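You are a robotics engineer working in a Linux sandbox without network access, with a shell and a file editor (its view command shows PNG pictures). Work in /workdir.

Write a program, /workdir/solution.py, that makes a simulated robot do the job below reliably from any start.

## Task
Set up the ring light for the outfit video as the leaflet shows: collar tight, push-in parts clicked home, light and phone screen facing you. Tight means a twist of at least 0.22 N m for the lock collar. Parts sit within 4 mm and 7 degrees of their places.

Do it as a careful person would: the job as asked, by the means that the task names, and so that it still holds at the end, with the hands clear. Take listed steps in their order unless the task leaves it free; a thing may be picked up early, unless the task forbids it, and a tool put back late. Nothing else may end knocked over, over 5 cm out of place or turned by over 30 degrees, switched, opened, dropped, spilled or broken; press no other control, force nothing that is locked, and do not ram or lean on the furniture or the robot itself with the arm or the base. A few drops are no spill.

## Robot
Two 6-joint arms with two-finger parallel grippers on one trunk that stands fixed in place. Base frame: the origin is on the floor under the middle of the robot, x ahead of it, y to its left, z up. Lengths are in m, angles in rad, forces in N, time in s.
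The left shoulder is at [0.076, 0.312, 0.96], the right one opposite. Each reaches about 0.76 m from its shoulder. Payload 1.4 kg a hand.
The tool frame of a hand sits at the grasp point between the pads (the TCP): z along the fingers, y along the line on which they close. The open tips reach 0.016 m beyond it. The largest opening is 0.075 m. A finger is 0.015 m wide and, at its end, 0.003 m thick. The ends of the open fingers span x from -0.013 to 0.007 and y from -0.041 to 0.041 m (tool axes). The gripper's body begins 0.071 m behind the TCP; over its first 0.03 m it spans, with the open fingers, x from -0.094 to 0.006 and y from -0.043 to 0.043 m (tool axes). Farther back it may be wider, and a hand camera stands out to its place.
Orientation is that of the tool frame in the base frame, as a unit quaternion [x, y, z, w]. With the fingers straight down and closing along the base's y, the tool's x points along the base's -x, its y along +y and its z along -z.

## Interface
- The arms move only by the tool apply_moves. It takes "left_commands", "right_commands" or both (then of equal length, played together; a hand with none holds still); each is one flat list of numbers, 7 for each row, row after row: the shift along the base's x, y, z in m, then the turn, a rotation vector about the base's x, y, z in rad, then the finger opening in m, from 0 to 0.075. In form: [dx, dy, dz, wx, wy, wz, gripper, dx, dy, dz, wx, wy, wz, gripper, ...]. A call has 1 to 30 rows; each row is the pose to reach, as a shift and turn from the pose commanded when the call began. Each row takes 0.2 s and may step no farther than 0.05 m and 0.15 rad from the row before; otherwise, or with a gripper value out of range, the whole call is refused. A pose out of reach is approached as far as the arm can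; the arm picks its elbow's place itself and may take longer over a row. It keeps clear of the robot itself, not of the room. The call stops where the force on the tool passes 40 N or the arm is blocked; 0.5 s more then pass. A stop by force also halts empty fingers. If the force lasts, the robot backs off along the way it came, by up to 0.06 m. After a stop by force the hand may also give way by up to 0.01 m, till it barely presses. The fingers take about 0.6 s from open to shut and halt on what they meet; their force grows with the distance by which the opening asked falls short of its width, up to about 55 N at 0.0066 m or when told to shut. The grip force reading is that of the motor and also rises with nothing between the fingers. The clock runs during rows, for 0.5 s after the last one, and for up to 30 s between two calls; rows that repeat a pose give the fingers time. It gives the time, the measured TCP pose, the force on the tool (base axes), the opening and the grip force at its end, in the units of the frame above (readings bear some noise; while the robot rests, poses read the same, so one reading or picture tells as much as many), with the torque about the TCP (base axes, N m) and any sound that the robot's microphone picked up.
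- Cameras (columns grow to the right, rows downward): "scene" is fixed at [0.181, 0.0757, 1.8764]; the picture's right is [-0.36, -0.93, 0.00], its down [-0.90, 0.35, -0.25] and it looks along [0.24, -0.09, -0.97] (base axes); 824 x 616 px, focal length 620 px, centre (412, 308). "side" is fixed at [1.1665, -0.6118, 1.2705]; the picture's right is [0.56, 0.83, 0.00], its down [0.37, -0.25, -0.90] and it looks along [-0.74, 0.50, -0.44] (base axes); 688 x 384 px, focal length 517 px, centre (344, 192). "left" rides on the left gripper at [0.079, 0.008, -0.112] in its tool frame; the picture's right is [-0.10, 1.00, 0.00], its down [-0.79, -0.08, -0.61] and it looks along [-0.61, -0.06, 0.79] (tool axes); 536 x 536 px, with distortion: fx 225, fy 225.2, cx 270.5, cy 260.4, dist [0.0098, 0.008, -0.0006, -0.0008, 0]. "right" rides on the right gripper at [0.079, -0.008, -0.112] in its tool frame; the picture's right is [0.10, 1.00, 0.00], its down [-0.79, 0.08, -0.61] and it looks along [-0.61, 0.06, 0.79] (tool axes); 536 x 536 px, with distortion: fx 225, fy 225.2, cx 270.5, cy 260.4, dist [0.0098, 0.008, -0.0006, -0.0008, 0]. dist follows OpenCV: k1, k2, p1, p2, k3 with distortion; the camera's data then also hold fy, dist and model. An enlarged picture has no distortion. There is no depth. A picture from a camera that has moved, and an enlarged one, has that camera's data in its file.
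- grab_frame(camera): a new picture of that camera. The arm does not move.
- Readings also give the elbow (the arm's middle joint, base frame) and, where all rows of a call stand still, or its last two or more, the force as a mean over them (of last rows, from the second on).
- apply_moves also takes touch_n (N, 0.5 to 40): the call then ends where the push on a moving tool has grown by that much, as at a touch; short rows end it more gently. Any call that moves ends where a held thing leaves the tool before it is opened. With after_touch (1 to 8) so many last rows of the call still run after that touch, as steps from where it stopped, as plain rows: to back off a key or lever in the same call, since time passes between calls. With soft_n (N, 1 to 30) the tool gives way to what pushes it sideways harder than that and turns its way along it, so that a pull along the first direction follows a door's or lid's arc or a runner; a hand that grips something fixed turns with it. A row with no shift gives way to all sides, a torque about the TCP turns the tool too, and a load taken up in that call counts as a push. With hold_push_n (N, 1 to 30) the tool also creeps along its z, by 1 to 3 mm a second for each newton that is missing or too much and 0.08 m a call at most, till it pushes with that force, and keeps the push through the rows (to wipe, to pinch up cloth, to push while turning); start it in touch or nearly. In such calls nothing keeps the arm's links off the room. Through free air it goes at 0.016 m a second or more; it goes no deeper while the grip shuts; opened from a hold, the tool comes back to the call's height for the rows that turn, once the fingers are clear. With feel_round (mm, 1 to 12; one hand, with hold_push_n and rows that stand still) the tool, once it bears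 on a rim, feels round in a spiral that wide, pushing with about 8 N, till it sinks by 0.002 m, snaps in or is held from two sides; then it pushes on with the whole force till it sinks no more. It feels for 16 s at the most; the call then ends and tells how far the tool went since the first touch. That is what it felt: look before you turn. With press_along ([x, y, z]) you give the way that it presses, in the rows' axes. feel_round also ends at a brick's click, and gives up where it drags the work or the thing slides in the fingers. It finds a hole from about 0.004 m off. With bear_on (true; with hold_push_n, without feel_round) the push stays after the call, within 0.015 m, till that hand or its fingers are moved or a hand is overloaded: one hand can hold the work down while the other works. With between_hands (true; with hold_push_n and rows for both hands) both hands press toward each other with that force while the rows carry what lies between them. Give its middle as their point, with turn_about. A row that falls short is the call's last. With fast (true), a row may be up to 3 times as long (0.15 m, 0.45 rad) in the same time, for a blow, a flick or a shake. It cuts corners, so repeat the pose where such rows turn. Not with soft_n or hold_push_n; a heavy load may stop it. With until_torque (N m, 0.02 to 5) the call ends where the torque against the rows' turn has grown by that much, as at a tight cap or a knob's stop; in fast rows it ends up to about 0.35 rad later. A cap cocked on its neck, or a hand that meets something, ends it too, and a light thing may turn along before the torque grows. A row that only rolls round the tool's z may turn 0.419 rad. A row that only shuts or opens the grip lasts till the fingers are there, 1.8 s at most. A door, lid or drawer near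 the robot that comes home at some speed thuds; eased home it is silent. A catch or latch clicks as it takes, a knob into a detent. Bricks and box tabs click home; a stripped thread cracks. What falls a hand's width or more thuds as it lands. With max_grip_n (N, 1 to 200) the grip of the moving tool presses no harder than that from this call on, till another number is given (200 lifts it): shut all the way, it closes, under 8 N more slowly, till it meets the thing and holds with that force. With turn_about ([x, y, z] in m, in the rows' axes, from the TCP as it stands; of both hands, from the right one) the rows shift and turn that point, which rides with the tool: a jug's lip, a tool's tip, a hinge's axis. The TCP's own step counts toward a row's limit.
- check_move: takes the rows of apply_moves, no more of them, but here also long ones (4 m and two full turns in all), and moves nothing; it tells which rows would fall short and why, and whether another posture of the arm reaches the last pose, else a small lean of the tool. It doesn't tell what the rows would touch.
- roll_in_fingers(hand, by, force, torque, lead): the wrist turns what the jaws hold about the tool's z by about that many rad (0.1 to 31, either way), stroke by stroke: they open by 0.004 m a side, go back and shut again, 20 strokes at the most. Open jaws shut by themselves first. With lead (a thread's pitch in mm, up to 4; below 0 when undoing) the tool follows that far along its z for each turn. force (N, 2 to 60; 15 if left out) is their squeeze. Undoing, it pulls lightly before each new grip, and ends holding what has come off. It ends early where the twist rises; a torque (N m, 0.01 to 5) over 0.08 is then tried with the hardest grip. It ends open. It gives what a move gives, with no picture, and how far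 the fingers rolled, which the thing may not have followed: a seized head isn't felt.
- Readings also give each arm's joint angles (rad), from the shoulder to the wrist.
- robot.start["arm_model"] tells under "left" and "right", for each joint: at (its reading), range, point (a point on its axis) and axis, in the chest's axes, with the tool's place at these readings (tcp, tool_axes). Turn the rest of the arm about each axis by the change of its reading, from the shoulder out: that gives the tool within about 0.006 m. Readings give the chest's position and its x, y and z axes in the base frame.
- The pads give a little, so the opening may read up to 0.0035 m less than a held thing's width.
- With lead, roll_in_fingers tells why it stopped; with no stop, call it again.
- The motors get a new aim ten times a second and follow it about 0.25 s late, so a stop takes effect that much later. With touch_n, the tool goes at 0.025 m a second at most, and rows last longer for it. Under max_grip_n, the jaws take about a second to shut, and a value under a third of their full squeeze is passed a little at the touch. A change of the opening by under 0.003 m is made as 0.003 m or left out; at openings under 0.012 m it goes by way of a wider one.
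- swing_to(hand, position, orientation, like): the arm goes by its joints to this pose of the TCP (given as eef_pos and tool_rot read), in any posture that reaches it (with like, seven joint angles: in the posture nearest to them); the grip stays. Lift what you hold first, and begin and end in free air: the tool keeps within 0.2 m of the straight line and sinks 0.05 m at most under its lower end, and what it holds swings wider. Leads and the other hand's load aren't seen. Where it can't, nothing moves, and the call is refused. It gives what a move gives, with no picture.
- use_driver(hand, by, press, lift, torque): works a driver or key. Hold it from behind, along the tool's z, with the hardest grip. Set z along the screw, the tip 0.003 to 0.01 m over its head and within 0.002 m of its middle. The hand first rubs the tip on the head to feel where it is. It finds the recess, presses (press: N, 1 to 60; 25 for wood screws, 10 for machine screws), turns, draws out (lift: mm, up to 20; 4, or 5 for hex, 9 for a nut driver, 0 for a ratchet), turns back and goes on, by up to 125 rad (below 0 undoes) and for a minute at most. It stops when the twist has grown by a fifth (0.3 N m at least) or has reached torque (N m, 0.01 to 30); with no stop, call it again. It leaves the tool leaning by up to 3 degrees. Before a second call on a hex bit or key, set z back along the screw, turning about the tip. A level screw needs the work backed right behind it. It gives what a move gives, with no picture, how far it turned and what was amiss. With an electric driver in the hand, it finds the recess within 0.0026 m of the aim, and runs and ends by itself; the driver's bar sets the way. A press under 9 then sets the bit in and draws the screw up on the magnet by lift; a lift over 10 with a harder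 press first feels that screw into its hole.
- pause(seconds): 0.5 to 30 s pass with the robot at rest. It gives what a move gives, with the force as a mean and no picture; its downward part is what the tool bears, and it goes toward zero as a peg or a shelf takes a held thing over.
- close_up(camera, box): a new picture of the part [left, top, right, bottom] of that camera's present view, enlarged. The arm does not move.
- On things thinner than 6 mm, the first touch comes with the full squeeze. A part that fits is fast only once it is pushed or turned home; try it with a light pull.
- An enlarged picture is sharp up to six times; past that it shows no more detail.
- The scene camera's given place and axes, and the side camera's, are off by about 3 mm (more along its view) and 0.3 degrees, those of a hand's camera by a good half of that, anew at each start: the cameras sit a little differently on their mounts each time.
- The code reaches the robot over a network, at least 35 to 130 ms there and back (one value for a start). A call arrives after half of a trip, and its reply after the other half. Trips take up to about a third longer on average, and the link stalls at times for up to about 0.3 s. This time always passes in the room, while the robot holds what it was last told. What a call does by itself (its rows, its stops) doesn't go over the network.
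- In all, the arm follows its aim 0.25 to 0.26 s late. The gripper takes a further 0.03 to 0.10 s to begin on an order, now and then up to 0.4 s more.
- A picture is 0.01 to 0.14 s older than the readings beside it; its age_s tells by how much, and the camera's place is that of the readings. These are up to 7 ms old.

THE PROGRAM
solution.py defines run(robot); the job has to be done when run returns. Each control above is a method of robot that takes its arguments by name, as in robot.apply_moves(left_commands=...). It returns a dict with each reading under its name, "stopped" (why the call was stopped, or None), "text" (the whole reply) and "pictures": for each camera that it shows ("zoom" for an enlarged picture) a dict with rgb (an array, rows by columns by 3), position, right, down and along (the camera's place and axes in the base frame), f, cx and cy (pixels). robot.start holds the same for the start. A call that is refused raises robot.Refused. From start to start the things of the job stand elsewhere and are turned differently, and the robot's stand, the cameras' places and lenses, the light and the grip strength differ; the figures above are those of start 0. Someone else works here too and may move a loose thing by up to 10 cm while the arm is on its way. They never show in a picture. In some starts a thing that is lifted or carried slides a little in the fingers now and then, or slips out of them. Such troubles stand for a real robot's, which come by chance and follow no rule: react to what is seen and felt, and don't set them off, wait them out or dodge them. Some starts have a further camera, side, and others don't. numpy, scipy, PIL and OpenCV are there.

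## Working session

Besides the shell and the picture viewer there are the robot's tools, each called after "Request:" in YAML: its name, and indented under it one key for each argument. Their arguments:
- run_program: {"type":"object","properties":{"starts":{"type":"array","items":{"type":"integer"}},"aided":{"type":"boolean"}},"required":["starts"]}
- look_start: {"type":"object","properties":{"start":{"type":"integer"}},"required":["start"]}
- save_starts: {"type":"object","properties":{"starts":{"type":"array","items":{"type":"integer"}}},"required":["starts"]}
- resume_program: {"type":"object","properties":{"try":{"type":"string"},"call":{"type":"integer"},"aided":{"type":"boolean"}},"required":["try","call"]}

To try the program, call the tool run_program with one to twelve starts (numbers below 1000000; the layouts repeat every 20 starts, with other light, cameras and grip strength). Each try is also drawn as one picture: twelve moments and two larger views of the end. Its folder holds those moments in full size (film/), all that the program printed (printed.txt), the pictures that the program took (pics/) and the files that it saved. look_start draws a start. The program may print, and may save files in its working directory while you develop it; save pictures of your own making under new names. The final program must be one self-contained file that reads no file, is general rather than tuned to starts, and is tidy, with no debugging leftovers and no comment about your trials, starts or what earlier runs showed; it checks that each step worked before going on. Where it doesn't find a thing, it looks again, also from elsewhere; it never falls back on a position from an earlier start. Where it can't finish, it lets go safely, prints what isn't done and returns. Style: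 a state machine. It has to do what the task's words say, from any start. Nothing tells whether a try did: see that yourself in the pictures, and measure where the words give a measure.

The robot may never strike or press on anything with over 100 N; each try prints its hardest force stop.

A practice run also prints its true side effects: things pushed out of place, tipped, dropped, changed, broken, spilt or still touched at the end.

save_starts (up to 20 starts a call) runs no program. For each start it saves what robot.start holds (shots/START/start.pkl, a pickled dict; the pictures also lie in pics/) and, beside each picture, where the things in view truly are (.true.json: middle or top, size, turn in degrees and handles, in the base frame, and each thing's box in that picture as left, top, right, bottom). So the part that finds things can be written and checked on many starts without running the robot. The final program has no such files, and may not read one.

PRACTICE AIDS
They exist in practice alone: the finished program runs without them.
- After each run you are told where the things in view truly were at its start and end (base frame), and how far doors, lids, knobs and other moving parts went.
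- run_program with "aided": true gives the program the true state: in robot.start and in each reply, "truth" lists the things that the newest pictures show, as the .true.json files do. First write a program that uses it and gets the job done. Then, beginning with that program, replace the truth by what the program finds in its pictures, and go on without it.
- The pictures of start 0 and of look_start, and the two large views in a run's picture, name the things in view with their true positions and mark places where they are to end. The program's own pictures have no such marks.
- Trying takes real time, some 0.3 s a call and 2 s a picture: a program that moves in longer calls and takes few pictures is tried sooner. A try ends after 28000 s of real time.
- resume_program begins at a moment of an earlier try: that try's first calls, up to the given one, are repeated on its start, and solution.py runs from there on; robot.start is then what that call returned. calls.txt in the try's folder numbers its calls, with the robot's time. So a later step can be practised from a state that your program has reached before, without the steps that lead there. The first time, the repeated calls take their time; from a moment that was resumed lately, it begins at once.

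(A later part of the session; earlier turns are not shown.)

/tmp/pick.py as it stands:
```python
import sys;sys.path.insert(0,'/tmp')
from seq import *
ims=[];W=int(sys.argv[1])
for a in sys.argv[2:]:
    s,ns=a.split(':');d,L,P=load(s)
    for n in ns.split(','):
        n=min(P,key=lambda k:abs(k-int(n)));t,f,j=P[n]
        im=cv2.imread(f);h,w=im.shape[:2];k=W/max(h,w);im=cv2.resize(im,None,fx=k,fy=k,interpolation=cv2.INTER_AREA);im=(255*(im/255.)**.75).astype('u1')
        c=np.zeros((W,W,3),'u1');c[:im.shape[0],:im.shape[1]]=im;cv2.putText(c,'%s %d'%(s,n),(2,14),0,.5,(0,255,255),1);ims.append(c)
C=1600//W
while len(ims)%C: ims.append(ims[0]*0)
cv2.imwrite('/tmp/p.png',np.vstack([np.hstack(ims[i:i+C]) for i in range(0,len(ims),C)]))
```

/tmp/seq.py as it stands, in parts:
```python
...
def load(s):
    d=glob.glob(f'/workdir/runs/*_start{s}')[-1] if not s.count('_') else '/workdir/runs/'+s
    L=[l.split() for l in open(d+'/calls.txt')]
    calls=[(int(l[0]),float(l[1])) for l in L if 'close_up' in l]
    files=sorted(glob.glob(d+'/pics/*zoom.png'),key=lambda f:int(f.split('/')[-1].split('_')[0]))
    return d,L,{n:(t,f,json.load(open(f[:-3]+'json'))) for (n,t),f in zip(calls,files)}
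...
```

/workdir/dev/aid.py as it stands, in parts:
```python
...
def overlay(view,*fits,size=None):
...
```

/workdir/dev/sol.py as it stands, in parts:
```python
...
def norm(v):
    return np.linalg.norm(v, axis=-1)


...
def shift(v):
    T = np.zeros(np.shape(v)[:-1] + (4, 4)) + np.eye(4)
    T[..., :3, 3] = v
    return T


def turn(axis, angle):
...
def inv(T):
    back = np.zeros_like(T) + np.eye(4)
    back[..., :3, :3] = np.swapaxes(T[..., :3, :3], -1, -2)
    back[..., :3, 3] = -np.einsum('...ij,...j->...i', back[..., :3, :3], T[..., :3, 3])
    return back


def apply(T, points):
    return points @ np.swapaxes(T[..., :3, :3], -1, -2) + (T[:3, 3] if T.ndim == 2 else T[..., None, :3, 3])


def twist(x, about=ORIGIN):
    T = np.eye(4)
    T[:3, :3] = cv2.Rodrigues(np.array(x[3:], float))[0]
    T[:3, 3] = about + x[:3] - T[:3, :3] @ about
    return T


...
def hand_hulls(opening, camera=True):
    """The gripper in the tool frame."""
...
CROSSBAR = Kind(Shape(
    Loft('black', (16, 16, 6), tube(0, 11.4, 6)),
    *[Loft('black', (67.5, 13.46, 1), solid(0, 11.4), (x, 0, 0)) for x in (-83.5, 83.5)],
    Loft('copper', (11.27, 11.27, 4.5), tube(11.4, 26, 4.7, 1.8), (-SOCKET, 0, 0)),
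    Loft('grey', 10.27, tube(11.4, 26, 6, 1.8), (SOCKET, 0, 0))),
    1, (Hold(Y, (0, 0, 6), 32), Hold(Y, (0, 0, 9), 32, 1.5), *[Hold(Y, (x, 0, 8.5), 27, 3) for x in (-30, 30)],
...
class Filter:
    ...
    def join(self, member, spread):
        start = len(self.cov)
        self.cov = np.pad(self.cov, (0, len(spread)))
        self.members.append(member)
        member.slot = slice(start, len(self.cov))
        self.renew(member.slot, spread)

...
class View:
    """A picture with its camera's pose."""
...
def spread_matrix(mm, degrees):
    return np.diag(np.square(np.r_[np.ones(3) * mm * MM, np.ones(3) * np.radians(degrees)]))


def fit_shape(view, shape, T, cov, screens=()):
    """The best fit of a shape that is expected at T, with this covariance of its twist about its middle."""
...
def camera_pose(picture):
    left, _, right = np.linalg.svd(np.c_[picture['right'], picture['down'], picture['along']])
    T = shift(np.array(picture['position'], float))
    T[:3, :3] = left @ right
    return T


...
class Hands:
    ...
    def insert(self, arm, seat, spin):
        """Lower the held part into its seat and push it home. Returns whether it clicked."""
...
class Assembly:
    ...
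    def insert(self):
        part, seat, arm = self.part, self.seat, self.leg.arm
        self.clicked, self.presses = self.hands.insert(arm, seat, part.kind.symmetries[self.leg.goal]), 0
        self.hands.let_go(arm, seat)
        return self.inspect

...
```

View /tmp/p.png

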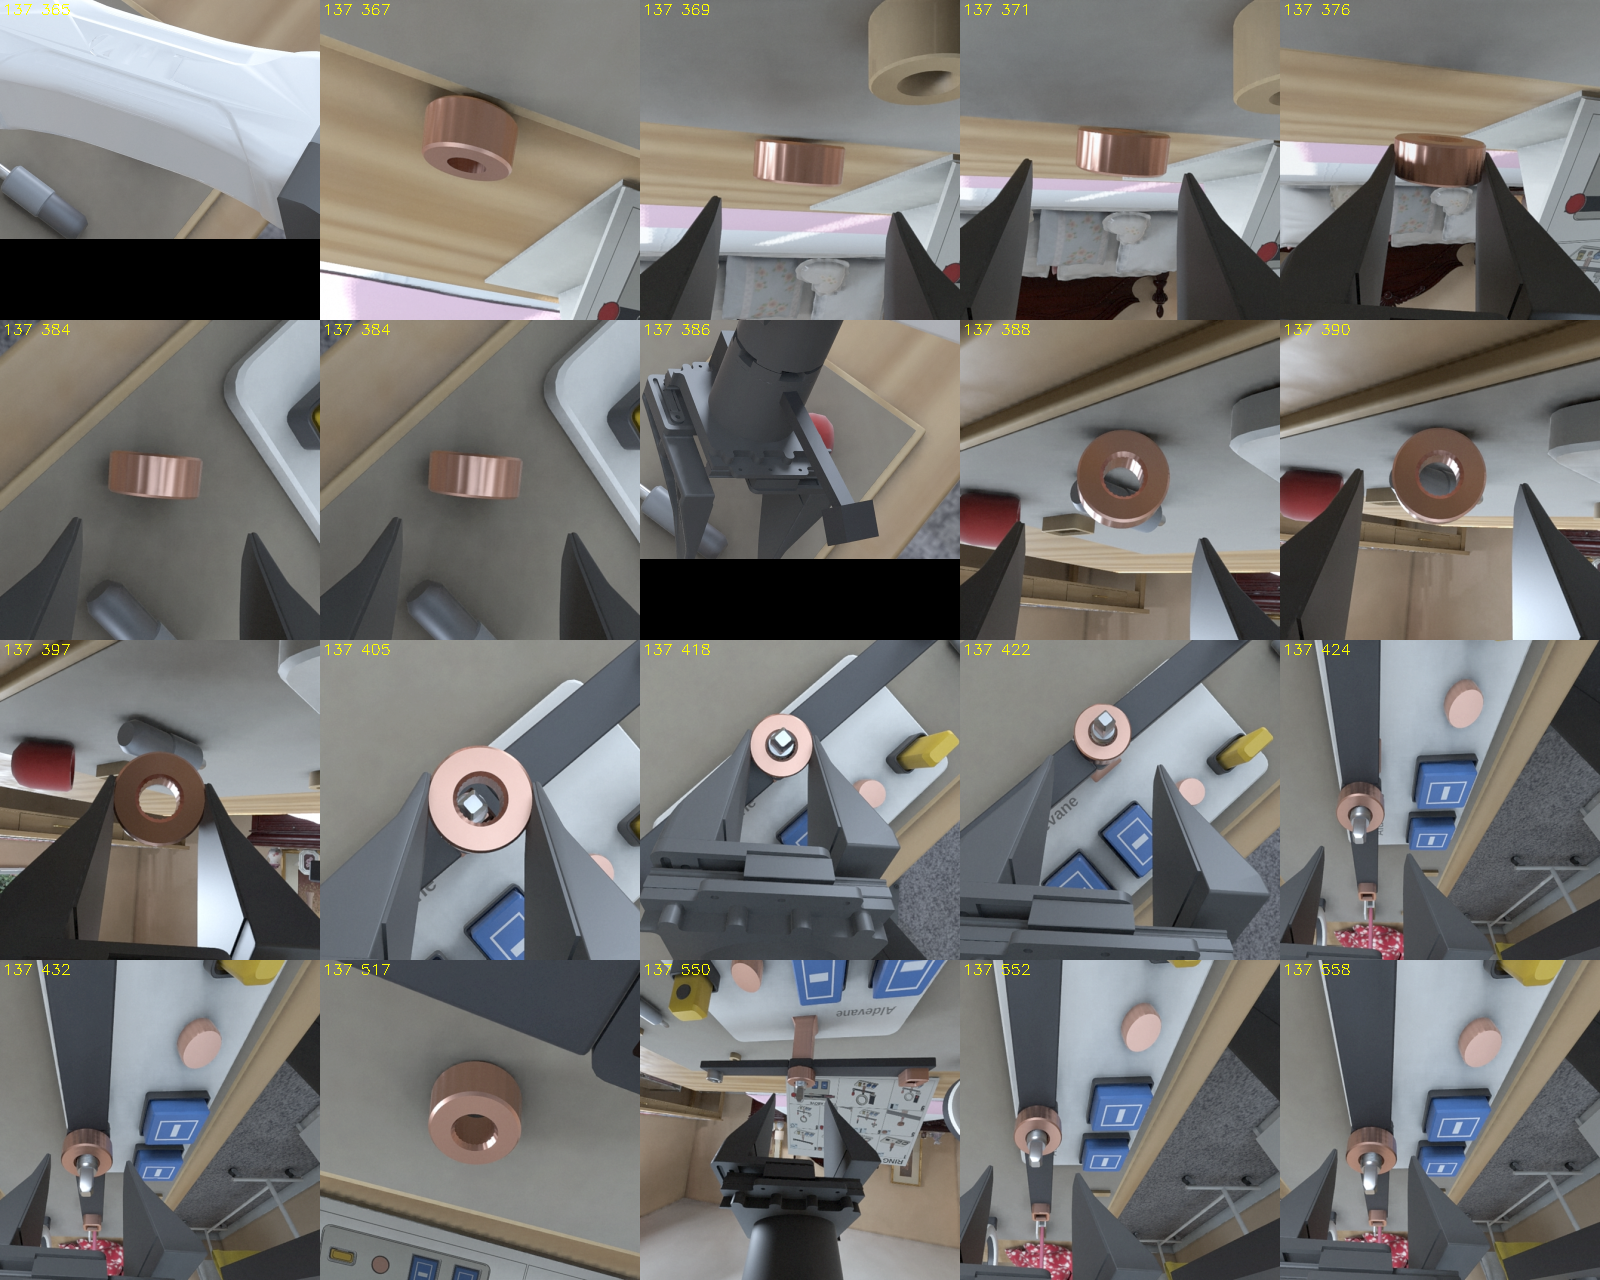

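View /tmp/m_133.png

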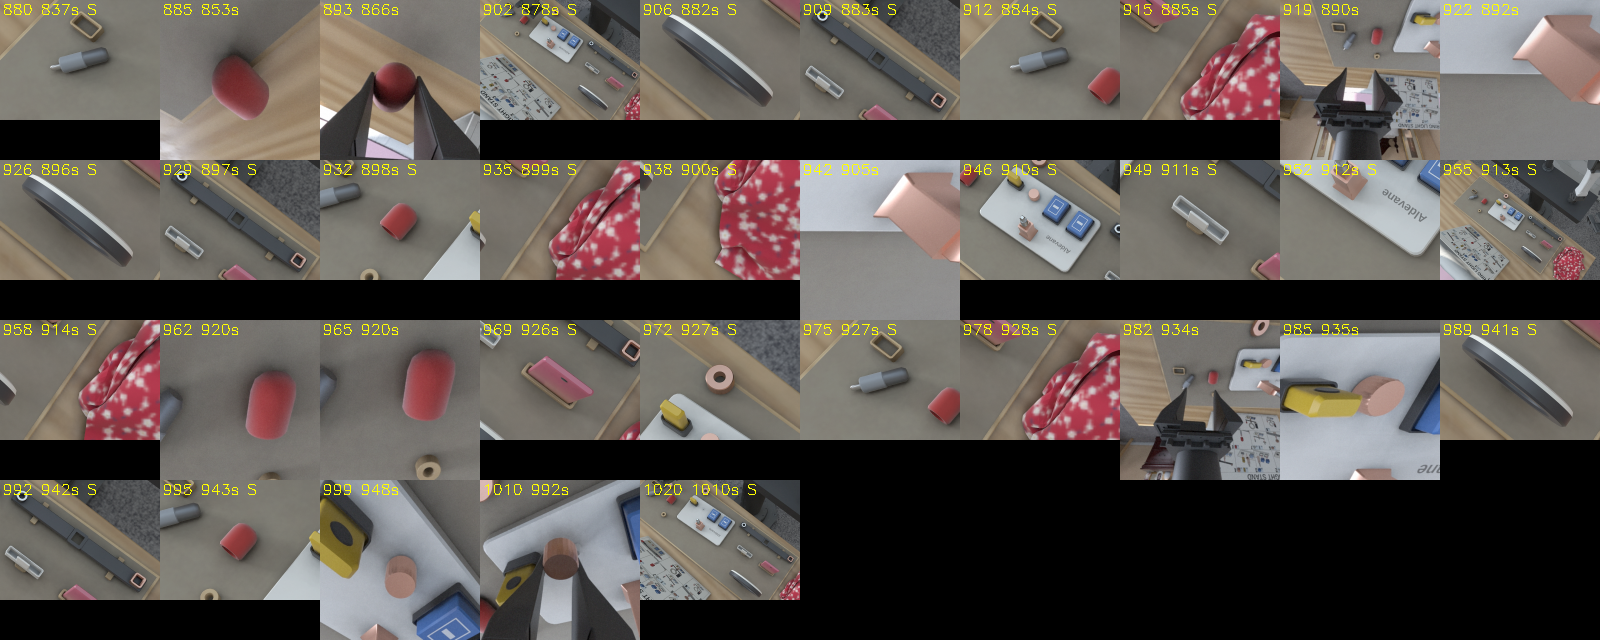

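```bash
cd /workdir; sed -n 1,260p src/c_world.py | grep -v '^\s*$' | sed -n '75,260p'; grep -h "PLAN crossbar" runs/04[67]_*/log.txt | awk '{print $4}' | tr '\n' ' '; python /tmp/pick.py 320 133:262,264,266,268,999,1001,1003,1010,1013,1019,1022,1024,1029,1031,1037
```

```text
        while isinstance(frame, Thing):
            frame = frame.parent
        return frame
    def rides_on(self, other):
        return self.parent is other or isinstance(self.parent, Thing) and self.parent.rides_on(other)
    def loosen(self, mm, degrees, axes=None, about=None):
        """Allow that it has moved by about so much, along and about these axes (the room's if none are given)."""
        frame = np.eye(4) if axes is None else axes.copy()
        frame[:3, 3] = self.middle() if about is None else about
        A = adjoint(inv(self.pose()) @ frame) * np.r_[np.ones(3) * mm * MM, np.ones(3) * np.radians(degrees)]
        self.state.cov[self.slot, self.slot] += A @ A.T
    def jolt(self, mm):
        """Allow that any point of it has moved by about so much."""
        self.loosen(mm, np.degrees(self.shape.sway(mm)), self.pose())
    def spin_toward(self, direction):
        """Choose a round thing's frame so that its x axis leans this way."""
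        if self.kind.round:
            x, y = direction @ self.pose()[:3, :2]
            spin = turn(2, np.arctan2(y, x))
            self.local = self.local @ spin
            self.state.cov[self.slot] = adjoint(spin.T) @ self.state.cov[self.slot]
            self.state.cov[:, self.slot] = self.state.cov[:, self.slot] @ adjoint(spin)
    def allow(self, move, about):
        """Allow that it has made about this move, a twist about a point."""
        local = adjoint(inv(self.pose()) @ shift(about)) @ move
        self.state.cov[self.slot, self.slot] += np.outer(local, local)
    def put(self, T, mm, degrees, parent=None):
        """Forget where it was and take it to be at T."""
        self.parent, self.local = parent, inv(parent.pose()) @ T if parent else T
        self.known, self.lingers = True, False
        self.state.renew(self.slot, np.zeros(6))
        self.loosen(mm, degrees)
    def tie(self, other, T, mm, degrees, axes=None, about=None):
        """Take in that it lies at T, as far as these spreads go (inf: no word on that direction)."""
        A = np.kron(np.eye(2), np.eye(3) if axes is None else axes[:3, :3])
        A = A / np.r_[np.ones(3) * mm * MM, np.ones(3) * np.radians(degrees)]
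        self.state.learn(self, other, T, self.middle() if about is None else about, A @ A.T)
# ---------------------------------------------------------------------------------------------------------------------
# Pictures: fitting a model's edges
NEAREST = .05
FEW_POINTS = 25
class View:
    """A picture with its camera's pose."""
    def __init__(self, picture, camera):
        self.rgb, self.camera, self.T = picture['rgb'], camera, camera.pose()
        self.f, self.centre = float(picture['f']), np.array([picture['cx'], picture['cy']], float)
        self.size = np.array(self.rgb.shape[1::-1])
        self.soft = cv2.GaussianBlur(self.rgb.astype('f4'), (0, 0), .9) + 25
        self.fields = {}
    def project(self, points):
        local = apply(inv(self.T), points)
        depth = np.maximum(local[..., 2], 1e-3)
        return local[..., :2] / depth[..., None] * self.f + self.centre, depth
    def crop(self, T, edges):
        """The pieces of a shape's edges that lie in the picture and not too near the lens, and which edges have one."""
        local = apply(inv(self.T) @ T, edges)
        flat, depth = local[..., :2] * self.f + self.centre * local[..., 2:], local[..., 2:]
        a, b = np.moveaxis(np.concatenate([flat, self.size * depth - flat, depth - NEAREST], -1), 1, 0)
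        cuts = a / np.where(a == b, 1e-9, a - b)
        shares = np.c_[np.where(a < 0, cuts, 0).max(1), np.where(b < 0, cuts, 1).min(1)]
        within = (np.maximum(a, b) > 0).all(1) & (shares[:, 0] < shares[:, 1])
        return (edges[:, :1] + shares[..., None] * np.diff(edges, axis=1))[within], within
    def rays(self, pixels):
        flat = (np.asarray(pixels, float) - self.centre) / self.f
        return np.insert(flat, 2, 1, -1) @ self.T[:3, :3].T
    def sample(self, pixels):
        pixels = (pixels - .5).astype('f4')
        return cv2.remap(self.soft, pixels[..., 0], pixels[..., 1], cv2.INTER_LINEAR, borderMode=cv2.BORDER_REPLICATE)
    def directions(self, shrink):
        """Edge directions as doubled angles, in a picture shrunk by this factor."""
        if shrink not in self.fields:
            small = cv2.resize(np.log(self.soft), None, fx=1 / shrink, fy=1 / shrink, interpolation=cv2.INTER_AREA)
            gx, gy = cv2.Sobel(small, -1, 1, 0) / 8, cv2.Sobel(small, -1, 0, 1) / 8
            xx, yy, xy = (gx * gx).mean(2), (gy * gy).mean(2), (gx * gy).mean(2)
            strength = np.sqrt(xx + yy) + 1e-6
            self.fields[shrink] = np.dstack([xx - yy, 2 * xy]) / (strength * (strength + .025))[..., None]
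        return self.fields[shrink]
class Outline:
    """Points on the edges of a shape that a view shows."""
    def __init__(self, view, shape, T, screens=(), most=400):
        self.view = view
        eye = apply(inv(T), view.T[:3, 3])
        left, right = (shape.normals @ eye > shape.offsets)[shape.sides.T]
        shown = (left != right) | (left & shape.sharp)
        ends, within = view.crop(T, shape.vertices[shape.edges[shown]])
        left = left[shown][within]
        pixels, depths = view.project(apply(T, ends))
        spans = pixels[:, 1] - pixels[:, 0]
        lengths = norm(spans)
        totals = np.cumsum(lengths)
        self.step = max(3., lengths.sum() / (most * 1.7))
        marks = np.arange(self.step / 2, lengths.sum(), self.step)
        k = np.searchsorted(totals, marks).clip(None, len(totals) - 1)
        share = (totals[k] - marks) / lengths[k]
        weights = np.c_[share, 1 - share] / depths[k]
        points = (ends[k] * weights[..., None]).sum(1) / weights.sum(1, keepdims=True)
        placed = apply(T, points)
        at, depth = view.project(placed)
        keep = np.flatnonzero(((at > 4) & (at < view.size - 4)).all(1))
        keep = keep[shape.cast(eye, points[keep])[0] > 1 - .4 * MM / norm(points[keep] - eye)]
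        self.unscreened = len(keep)
        for screen, place in screens:
            if len(keep):
                keep = keep[~screen.hides(place, view.T[:3, 3], placed[keep])]
        k = k[keep]
        along = unit(spans[k]) * np.where(left[k], 1, -1)[:, None]
        self.points, self.pixels, self.normals = points[keep], at[keep], np.c_[-along[:, 1], along[:, 0]]
        self.count = len(keep)
        self.scale = view.f * MM / depth[keep].mean() if len(keep) else 1.
    def offsets(self, T, about):
        """How far the points lie along their normals with the shape at T, and how a twist changes that."""
        view, placed = self.view, apply(T, self.points)
        local = apply(inv(view.T), placed)
        depth = local[:, 2:].clip(1e-3)
        flat = local[:, :2] / depth
        slope = (np.c_[self.normals, -(self.normals * flat).sum(1)] * view.f / depth) @ view.T[:3, :3].T
        return ((flat * view.f + view.centre - self.pixels) * self.normals).sum(1), np.c_[slope, cross(placed - about, slope)]
    def search(self, reach):
        """Find the picture's four best edges of the right direction along each normal."""
        steps = np.arange(-reach - 2, reach + 3.)
        line = self.pixels[:, None] + self.normals[:, None] * steps[:, None]
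        lanes = [self.view.sample(line + self.normals[:, None, ::-1] * [side, -side]) for side in (-2, 0, 2)]
        mean = sum(lanes) / 3
        across = np.sqrt(((mean[:, 2:] - mean[:, :-2]) ** 2).mean(2)) / 2
        along = np.sqrt(((lanes[2] - lanes[0]) ** 2).mean(2))[:, 2:-2] / 4
        before, here, after = across[:, :-2], across[:, 1:-1], across[:, 2:]
        halo = cv2.dilate(across, np.ones((1, 9), 'u1'))[:, 1:-1]
        power = (here - 1.5 * along - .15 * halo - .3).clip(0) * (here > before) * (here >= after) / mean[:, 2:-2].mean(2)
        places = steps[2:-2] + (.5 * (after - before) / np.maximum(2 * here - before - after, 1e-6)).clip(-1, 1)
        best = np.argsort(-power, 1)[:, :4]
        self.places, self.powers = np.take_along_axis(places, best, 1), np.take_along_axis(power / (power + .02), best, 1)
    def match(self, offsets, blur):
        """The way to the edge that each point belongs to, and how sure that is."""
        ways = self.places - offsets[:, None]
        weights = self.powers * np.exp(-.5 * (ways / blur) ** 2)
        total = weights.sum(1)
        return (weights * ways).sum(1) / (total + 1e-9), total / (total + .2)
    def slide(self, reach):
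        """The shift in the picture that lays the points best on its edges, and how well."""
        shrink = int(np.clip(round(reach / 16), 1, max(1, np.ptp(self.pixels, axis=0).max() // 25)))
        n = int(np.ceil(reach / shrink))
        field = np.pad(self.view.directions(shrink), ((n + 1, n + 1), (n + 1, n + 1), (0, 0)))
4/7:r43>45 3/10:l21>0 5/7:r31>30 1/4:l2>0 1/17:l2>0,r25>25 4/6:r30>30 2/7:r21>20 3/7:l26>10 3/8:l41>40 2/6:l10>10 1/5:l1>0 15/19:l43>40 2/5:l3>5 1/16:l0>0,r40>40 3/5:r40>40 5/28:r8>5,r10>10 13/17:r16>15 13/17:r16>15 13/17:r16>15 1/4:l19>20 5/8:l5>5 4/6:r41>40 4/6:r37>40 14/18:l18>5 3/19:r15>0,r0>0 4/7:r1>0 1/5:l3>0 1/16:l6>0,r35>35 1/5:l31>30 3/19:l1>0,r35>35 3/6:r40>40 3/6:r50>50 0/6:r27>50 1/4:l1>0 4/6:l31>30 3/19:l3>0,l30>30 15/19:l23>15 2/5:r31>30 1/5:l4>5 3/5:l39>40 3/18:l16>0,l25>25 14/20:l21>10 2/5:r2>0 3/6:l1>0 7/10:r21>25 3/22:l3>5,l45>45 3/20:l13>0,l45>45 3/6:l43>45 9/24:l16>5,r40>40 13/18:r39>40 
```

View /tmp/p.png

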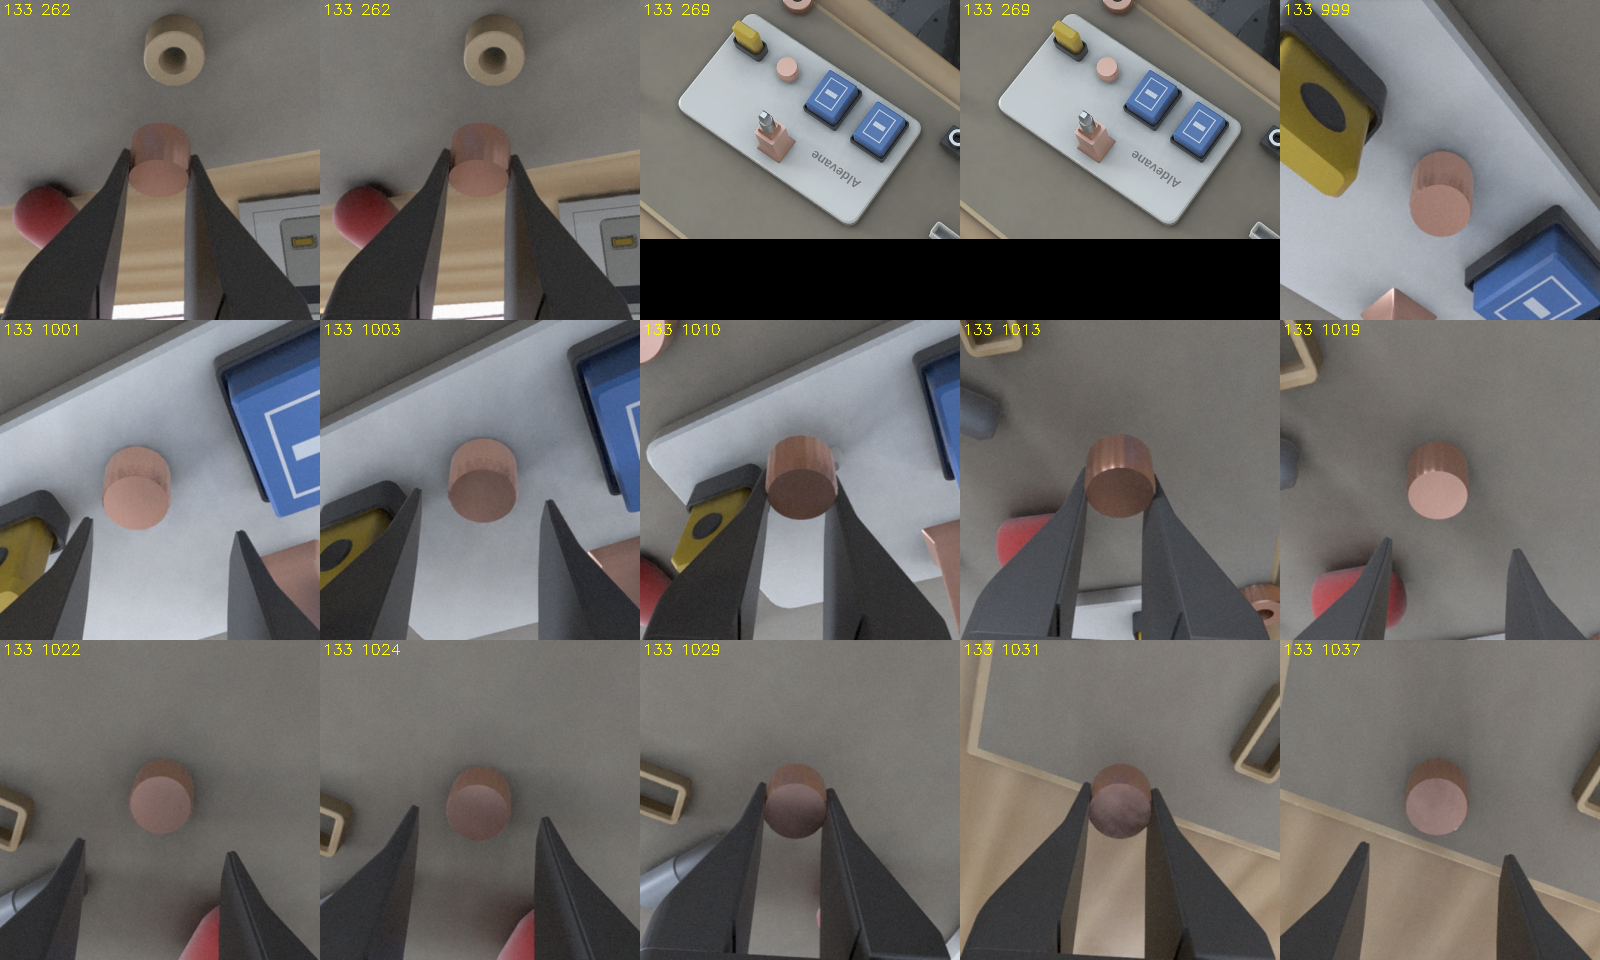

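```bash
cd /workdir; sed -n 95,313p src/b_shapes.py | grep -v '^\s*$'
```

```text
        triangles = np.concatenate([piece[ConvexHull(piece).simplices] for piece in self.pieces])
        return surface_points(triangles[:, [0, 1, 2, 2]], .016)
class Shape:
    """Lofts joined into one body."""
    def __init__(self, *lofts):
        self.lofts = lofts
        self.first_vertex = np.cumsum([0] + [len(loft.vertices) for loft in lofts])
        self.first_face = np.cumsum([0] + [len(loft.faces) for loft in lofts])
        self.vertices = np.concatenate([loft.vertices for loft in lofts])
        self.normals = np.concatenate([loft.normals for loft in lofts])
        self.sharp = np.concatenate([loft.sharp for loft in lofts])
        self.faces = np.concatenate([loft.faces + n for loft, n in zip(lofts, self.first_vertex)])
        self.edges = np.concatenate([loft.edges + n for loft, n in zip(lofts, self.first_vertex)])
        self.sides = np.concatenate([loft.sides + n for loft, n in zip(lofts, self.first_face)])
        self.offsets = (self.normals * self.vertices[self.faces[:, 0]]).sum(1)
        self.low, self.high = self.vertices.min(0), self.vertices.max(0)
        self.middle = (self.low + self.high) / 2
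        self.radius = norm(self.vertices - self.middle).max()
    def sway(self, mm):
        """The angles about its own axes that move its surface by so much."""
        half = (self.high - self.low) / 2
        return np.minimum(mm * MM / np.sqrt(half @ half - half ** 2), .25)
    def spread(self, mm, T):
        """Covariance of a twist about its middle, when it lies at T, that moves its surface by so much."""
        A = np.kron(np.eye(2), T[:3, :3]) * np.r_[[mm * MM] * 3, self.sway(mm)]
        return A @ A.T
    @cached_property
    def hulls(self):
        return Hulls(*[loft.prism() for loft in self.lofts if np.ptp(loft.local[:, 2]) > MM])
    @cached_property
    def cloud(self):
        return surface_points(self.vertices[self.faces], .005 if self.radius < .1 else .007)
    def cast(self, eye, points):
        """For the rays from eye to the points: the share of the way to the first hit (or inf), and the loft hit."""
        rays = points - eye
        first, hit = np.full(len(rays), np.inf), np.full(len(rays), -1)
        depth = self.offsets - self.normals @ eye
        ways, corners = unit(rays), self.vertices - eye
        for k in range(len(self.lofts)):
            toward = unit(corners[self.first_vertex[k]:self.first_vertex[k + 1]])
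            axis = unit(toward.mean(0))
            cone = (toward @ axis).min()
            near = np.flatnonzero(ways @ axis >= (cone - 1e-7 if cone > 0 else -1))
            front = self.first_face[k] + np.flatnonzero(depth[self.first_face[k]:self.first_face[k + 1]] < 0)
            if len(near) and len(front):
                quads = corners[self.faces[front]]
                walls = cross(np.roll(quads, -1, 1), quads)
                ray, face = np.nonzero(np.logical_and.reduce([rays[near] @ walls[:, n].T >= -1e-14 for n in range(4)]))
                ray, face = near[ray], front[face]
                share = depth[face] / np.minimum((rays[ray] * self.normals[face]).sum(1), -1e-12)
                np.minimum.at(first, ray, share)
                hit[ray[share <= first[ray]]] = k
        return first, hit
    def hides(self, T, eye, points):
        back = inv(T)
        return self.cast(apply(back, eye), apply(back, points))[0] < 1 - 2 * MM / norm(points - eye)
def solid(low, high, foot=None, head=None):
    """Profile of a block, with a chamfer (inset, height) at its foot or head."""
    lower = [(low, foot[0]), (low + foot[1], 0)] if foot else [(low, 0)]
    upper = [(high - head[1], 0), (high, head[0])] if head else [(high, 0)]
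    return [(low, None), *lower, *upper, (high, None)]
def tube(low, high, wall, lead=0):
    """Profile of a wall, with a lead-in at its upper inner edge."""
    rim = [(high, wall - lead), (high - 2, wall)] if lead else [(high, wall)]
    return [(low, 0), (high, 0), *rim, (low, wall), (low, 0)]
def box(x, y, z):
    return np.array(list(itertools.product(x, y, z))) * MM
def rod(axis, ends, centre, radius):
    """Corners of an eight-sided rod along a coordinate axis."""
    angles = (np.arange(8) + .5) * PI / 4
    ring = np.array(centre) + radius * 1.05 * np.c_[np.cos(angles), np.sin(angles)]
    return np.concatenate([np.insert(ring, axis, end, 1) for end in ends]) * MM
# ---------------------------------------------------------------------------------------------------------------------
# The robot's own body
BLADE = np.array([(x, y, z) for z, back, thick in ((16.5, -8, 3.2), (-40, -62, 15)) for x in (6, back) for y in (0, thick)])
FINGER = (BLADE * MM, box((-66, 6), (0, 22), (-67, -40)), box((-101, -66), (0, 22), (-67, -47)))
PALM = (box((-96, 7), (-46, 46), (-91, -67)), rod(2, (-195, -91), (-44, 0), 30), box((-95, -70), (-14, 14), (-115, -91)))
CAMERA_STALK = box((-15, 72), (-12, 12), (-125, -113))
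CAMERA_CASE = np.array([(x, y, z) for x, z in ((68, -120), (86, -102), (104, -120), (86, -138)) for y in (-21, 21)]) * MM
LIMBS = {1: Hulls(box((-36, 36), (-38, 38), (30, 295))),
         2: Hulls(box((-92, -28), (-36, 36), (40, 275))),
         3: Hulls(rod(0, (-100, 0), (0, 74), 35), box((-85, 35), (-36, 36), (-30, 45)))}
STAND = Hulls(box((130, 178), (-440, 440), (-176, -96)))
_hands = {}
def hand_hulls(opening, camera=True):
    """The gripper in the tool frame."""
    key = round(opening / MM), camera
    if key not in _hands:
        fingers = [(piece + [0, key[0] * MM / 2, 0]) * [1, side, 1] for piece in FINGER for side in (-1, 1)]
        _hands[key] = Hulls(*fingers, *PALM, *([CAMERA_STALK, CAMERA_CASE] if camera else []))
    return _hands[key]
# ---------------------------------------------------------------------------------------------------------------------
# The parts. Each has its origin under its middle and its front toward -y, as it stands in the finished stand.
OPEN = .075
X, Y, Z = (1, 0, 0), (0, 1, 0), (0, 0, 1)
FINGERTIP = np.array([-.001, 0, .015])
@dataclass
class Hold:
    """Grips on one spot of a part, at any pitch, that close along a direction (None: along any radius).
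    Rough ones will do to move the part about, but not to seat it.
    """
    closing: tuple
    spot: tuple
    width: float
    cost: float = 0.
    pad: float = -1.
    rough: bool = False
@dataclass(eq=False)
class Kind:
    shape: Shape
    turns: int = 1
    holds: tuple = ()
    rests: tuple = ((0, 0, 1),)
    mass: float = .03
    squeeze: float = 200.
    squash: float = 0.
    loose: bool = True
    thin: bool = False
    buttons: tuple = ()
    @cached_property
    def symmetries(self):
        return turn(2, np.arange(self.turns) * 2 * PI / self.turns)
    @property
    def round(self):
        return self.turns > 4
    def lying(self, T):
        """Its way of resting that is nearest to T."""
        return max(self.rests, key=lambda up: T[2, :3] @ up)
    @cached_property
    def grips(self):
        """Tool poses in the part's frame that the part itself leaves free, with their widths, costs and roughness."""
        found, buttons = [], np.reshape(self.buttons, (-1, 3)) * MM
        pitches = np.radians(np.arange(0, 360, 5 if self.loose and not self.round else 10))
        for hold in self.holds:
            width = hold.width * MM
            hand = hand_hulls(min(width + .014, OPEN))
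            needed = min(.004, (OPEN - width) / 2 - .001)
            ways = [hold.closing, np.negative(hold.closing)] if hold.closing else turn(2, np.arange(24) * PI / 12)[:, :3, 0]
            for (n, way), pitch, (depth, cost) in itertools.product(enumerate(ways), pitches, GRIP_DEPTHS):
                T = shift(np.array(hold.spot) * MM) @ inv(upright(way)) @ turn(0, PI / 2)
                T = T @ turn(1, pitch + self.round * (n % 3) * PI / 54) @ shift([-hold.pad * MM, 0, -depth])
                if hand.gap(T, self.shape.cloud, .005) > needed and hand_hulls(width).gap(T, buttons, .02) > .012:
                    found.append((T, width, hold.cost + cost, hold.rough))
        return tuple(map(np.array, zip(*found)))
def band_hold(bearing, slant):
    """A grip on the ring's band, so far round from its top. It holds best across the rims or from corner to corner."""
    outward = np.array([np.sin(bearing), 0, np.cos(bearing)])
    closing = outward * np.cos(slant) + [0, np.sin(slant), 0]
    cost = 1 + 2 * abs(bearing) + 6 * min(slant, abs(slant - BAND_DIAGONAL))
    return Hold(tuple(closing), 68 * outward + [0, -1, 103], 25 * np.cos(slant) + 18 * np.sin(slant), cost, -4.)
BAND_DIAGONAL = np.arctan2(18.6, 23)
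GRIP_DEPTHS = ((.001, 0.), (.006, .15), (.0105, .6))
SIDES = ((1, 0, 0), (-1, 0, 0), (0, 1, 0), (0, -1, 0))
FLAT = ((0, 0, 1), (0, 0, -1))
POST = (0, 45, 0)
BAYS = ((-92, -36, 0), (-24, -36, 0))
PIN = (42, -36, 0)
DOCK = (98, -36, 0)
SOCKET = 135.6
BASE = Kind(Shape(
    Loft('white', (130, 75, 12), solid(0, 15, head=(2.5, 3))),
    *[Loft('black', (23.6, 28.6, 3), tube(15, 25, 2.9, 1.8), bay) for bay in BAYS],
    *[Loft('yellow', (2, 8, .2), solid(15, 15.3), np.add(bay, (x, 0, 0))) for bay in BAYS for x in (-8, 8)],
    Loft('grey', 2.8, solid(15, 27), PIN),
    Loft('black', (19.6, 10.6, 5), tube(15, 30.6, 2.9, 1.8), DOCK),
    Loft('copper', (13, 13, 2), [(15, None), (15, -4.3), (25, 0), (73.2, 0), (73.2, None)], POST),
    Loft('copper', (9.25, 9.25, .5), solid(73.2, 85, head=(1.8, 3)), POST),
    Loft('grey', 7.5, solid(85, 109), POST),
    Loft('grey', (4.6, 4.6, .5), solid(109, 129, head=(1.5, 3)), POST)),
    holds=(Hold(X, (0, 45, 55), 29), Hold(Y, (0, 45, 55), 29)), mass=0.)
BATTERY = Kind(Shape(
    Loft('blue', (20, 25, 2), solid(0, 25.3, (1.5, 2), (1.5, 2.3))),
    Loft('white', (12, 17, .2), tube(25.3, 25.4, 1.27)),
    Loft('white', (7.3, 2.85, .2), solid(25.3, 25.4))),
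    2, (Hold(X, (0, 0, 20), 40), Hold(Y, (0, 0, 20), 50), Hold(X, (0, 0, 12), 40, .5), Hold(Y, (0, 0, 12), 50, .5)),
    FLAT + SIDES)
REMOTE = Kind(Shape(
    Loft('yellow', (16, 7, 3.3), solid(0, 52, (1.7, 1.9), (2.1, 4.1))),
    Loft('black', 8, solid(7, 7.5), (0, 0, 34), tipped=True)),
    1, (Hold(X, (0, 0, 38), 32), Hold(X, (0, 0, 26), 32, .3), Hold(X, (0, 0, 12), 32, 1), Hold(Z, (0, 0, 26), 52, 1),
```

```bash
cd /workdir/dev; sed -n '/^class Fit/,$p' ../src/c_world.py | grep -v '^\s*$'; cat > /tmp/e4.py <<'E'
import sys;sys.path.insert(0,'/tmp')
from aid import *
import sol
from seq import load
from multiprocessing import Pool
class Cam:
    def __init__(s,T): s.T=T;s.name='x'
    def pose(s): return s.T
CASES=[('150',335,[.411,.239,.747],-90),('150',372,[.411,.239,.747],-90),('150',409,[.411,.239,.747],-90),('134',325,None,None)]
def one(c):
    s,n,mid,yaw=c
    if mid is None: return
    d,L,P=load(s);t,f,j=P[n];j=dict(j);j['rgb']=cv2.imread(f)[:,:,::-1].copy()
    cam=Cam(camera_pose(j));v=View(j,cam);sh=CROSSBAR.shape
    T0=shift(mid)@turn(2,np.radians(yaw))@shift(-sh.middle)
    side='right' if cam.T[1,3]<mid[1] else 'left'
    mount=shift([.079,.008 if side=='left' else -.008,-.112]);sg=-1 if side=='left' else 1
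    R=np.array([[.1*sg,1,0],[-.79,.08*sg,-.61],[-.61,.06*sg,.79]]).T;u,_,w=np.linalg.svd(R);mount[:3,:3]=u@w
    screens=[(hand_hulls(.05,False),cam.T@inv(mount))]
    rng=np.random.default_rng(0);sol.NEAREST=.08;fits=[]
    for k in range(25):
        T=twist(np.r_[rng.normal(size=3)*.008,rng.normal(size=3)*.05],cam.T[:3,3])@T0
        fits.append(fit_shape(v,sh,T,spread_matrix(8,4),screens))
    best=max(filter(None,fits),key=lambda f:f.merit);o='%s %d best %.2f near %.3f'%(s,n,best.merit,apply(inv(cam.T)@best.T,sh.cloud)[:,2].clip(0)[apply(inv(cam.T)@best.T,sh.cloud)[:,2]>0].min())
    cv2.imwrite(f'/tmp/o{s}_{n}.png',overlay(v,best)[:,:,::-1])
    for near in (.05,.07,.09,.11):
        sol.NEAREST=near;rng=np.random.default_rng(1);r=[]
        for k in range(10):
            T=twist(np.r_[rng.normal(size=3)*[.003,.003,.002],rng.normal(size=3)*.008],apply(best.T,sh.middle))@best.T
            f=fit_shape(v,sh,T,spread_matrix([5,5,3],.7),screens)
            r.append('%.2f/%.0f'%(f.merit,1e3*norm(apply(f.T,sh.middle)-apply(best.T,sh.middle))) if f else '-')
        o+='\n  %.2f '%near+' '.join(r)
    return o
for r in Pool(3).map(one,CASES): print(r)
E
time timeout 200 ./py /tmp/e4.py; python -c "
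import cv2,numpy as np
cv2.imwrite('/tmp/p.png',np.hstack([cv2.resize(cv2.imread(f'/tmp/o150_{n}.png'),(530,530)) for n in (335,372,409)]))"
```

```text
class Fit:
    T: np.ndarray
    about: np.ndarray
    outline: Outline
    sure: np.ndarray
    weight: np.ndarray
    pull: np.ndarray
    surprise: float
    @property
    def quality(self):
        return self.sure.mean()
    @property
    def merit(self):
        return self.quality - .004 * self.surprise
def refine(view, shape, start, expected, cov, screens, blur):
    """Draw the shape from start onto the picture's edges, held by what was expected of it."""
    T, about = start, apply(expected, shape.middle)
    prior = np.linalg.inv(cov + 1e-12 * np.eye(6))
    while True:
        outline = Outline(view, shape, T, screens)
        if outline.count < FEW_POINTS:
            return None
        finest = max(1., .25 * outline.scale)
        last = blur <= finest
        blur = max(blur, finest)
        outline.search(int(2.5 * blur) + 2)
        trust = min(outline.step / 40, 30 / outline.count)
        for stage in np.repeat(np.maximum(blur * np.array([1, .75, .5]), finest), 2):
            offsets, slopes = outline.offsets(T, about)
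            ways, sure = outline.match(offsets, stage)
            weighted = slopes.T * sure * trust / stage ** 2
            away = untwist(T @ inv(expected), about)
            step = np.linalg.solve(weighted @ slopes + prior, weighted @ ways - prior @ away)
            T = twist(step, about) @ T
        if last:
            return Fit(T, about, outline, sure, weighted @ slopes, weighted @ (ways - slopes @ step), away @ prior @ away)
        blur /= 2.2
def spread_matrix(mm, degrees):
    return np.diag(np.square(np.r_[np.ones(3) * mm * MM, np.ones(3) * np.radians(degrees)]))
def fit_shape(view, shape, T, cov, screens=()):
    """The best fit of a shape that is expected at T, with this covariance of its twist about its middle."""
    about = apply(T, shape.middle)
    outline = Outline(view, shape, T, screens)
    if outline.count < FEW_POINTS:
        return None
    slopes = outline.offsets(T, about)[1]
    moments = slopes.T @ slopes / outline.count
    doubt = np.sqrt(2 * np.trace(moments @ cov))
    moves = np.linalg.lstsq(outline.normals, slopes, rcond=1e-3)[0]
    gain = cov @ moves.T @ np.linalg.inv(moves @ cov @ moves.T + np.eye(2))
    values, vectors = np.linalg.eigh(cov - gain @ moves @ cov)
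    root = vectors * np.sqrt(values.clip(0))
    values, vectors = np.linalg.eigh(root.T @ moments @ root)
    choices = [np.outer(shares, root @ vectors[:, k]) for k, shares in ((-1, (0, -.9, .9, -1.8, 1.8)), (-2, (0, -1.3, 1.3)))
               if values[k] > 2 ** 2]
    starts = []
    for ways in itertools.product(*choices):
        guess = twist(sum(ways, np.zeros(6)), about) @ T
        trial = Outline(view, shape, guess, screens, 200)
        if trial.count >= FEW_POINTS:
            move, score = trial.slide(min(2.5 * doubt + 2, 220))
            starts.append((score, twist(gain @ move, about) @ guess))
    blur = np.clip(np.sqrt(values.clip(0).sum()), 2, 8)
    fits = [refine(view, shape, guess, T, cov, screens, blur) for _, guess in sorted(starts, key=lambda s: -s[0])[:3]]
    fits.append(refine(view, shape, T, T, cov, screens, np.clip(doubt, 2, 10)))
    return max(filter(None, fits), key=lambda fit: fit.merit, default=None)
150 335 best 0.36 near 0.062
  0.05 0.26/8 0.27/2 0.28/3 0.28/3 0.25/9 0.20/12 0.28/6 0.28/3 0.25/4 0.28/3
  0.07 0.32/1 0.33/3 0.35/6 0.33/3 0.25/4 0.13/2 0.36/6 0.35/6 0.32/1 0.36/6
  0.09 0.38/3 0.37/2 0.37/2 0.36/0 0.35/0 0.17/2 0.36/4 0.37/4 0.38/3 0.36/4
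  0.11 0.38/3 0.38/2 0.37/2 0.36/1 0.35/4 0.35/4 0.36/0 0.37/4 0.37/3 0.37/4
150 372 best 0.45 near 0.063
  0.05 0.41/0 0.41/0 0.41/0 0.41/0 0.14/9 0.33/5 0.38/6 0.40/4 0.41/0 0.34/5
  0.07 0.47/0 0.47/0 0.47/0 0.46/0 0.42/2 0.36/5 0.42/3 0.47/0 0.38/10 0.34/6
  0.09 0.40/5 0.51/0 0.51/1 0.50/1 0.43/6 0.38/9 0.49/1 0.40/6 0.42/4 0.40/5
  0.11 0.49/1 0.49/0 0.48/0 0.50/0 0.46/4 0.47/3 0.49/1 0.48/1 0.49/0 0.46/2
150 409 best 0.38 near 0.065
  0.05 0.29/5 0.27/3 0.28/5 0.27/2 0.26/5 0.26/9 0.27/5 0.28/4 0.29/5 0.27/4
  0.07 0.30/5 0.29/3 0.33/3 0.33/3 0.10/13 0.16/9 0.37/10 0.38/10 0.29/4 0.37/10
  0.09 0.40/9 0.39/0 0.38/1 0.39/0 0.36/2 0.27/7 0.37/2 0.38/1 0.40/9 0.38/2
  0.11 0.40/8 0.39/1 0.39/0 0.39/1 0.37/2 0.38/1 0.39/2 0.38/1 0.40/8 0.38/2
None
real	0m9.323s
user	0m17.087s
sys	0m0.096s
```

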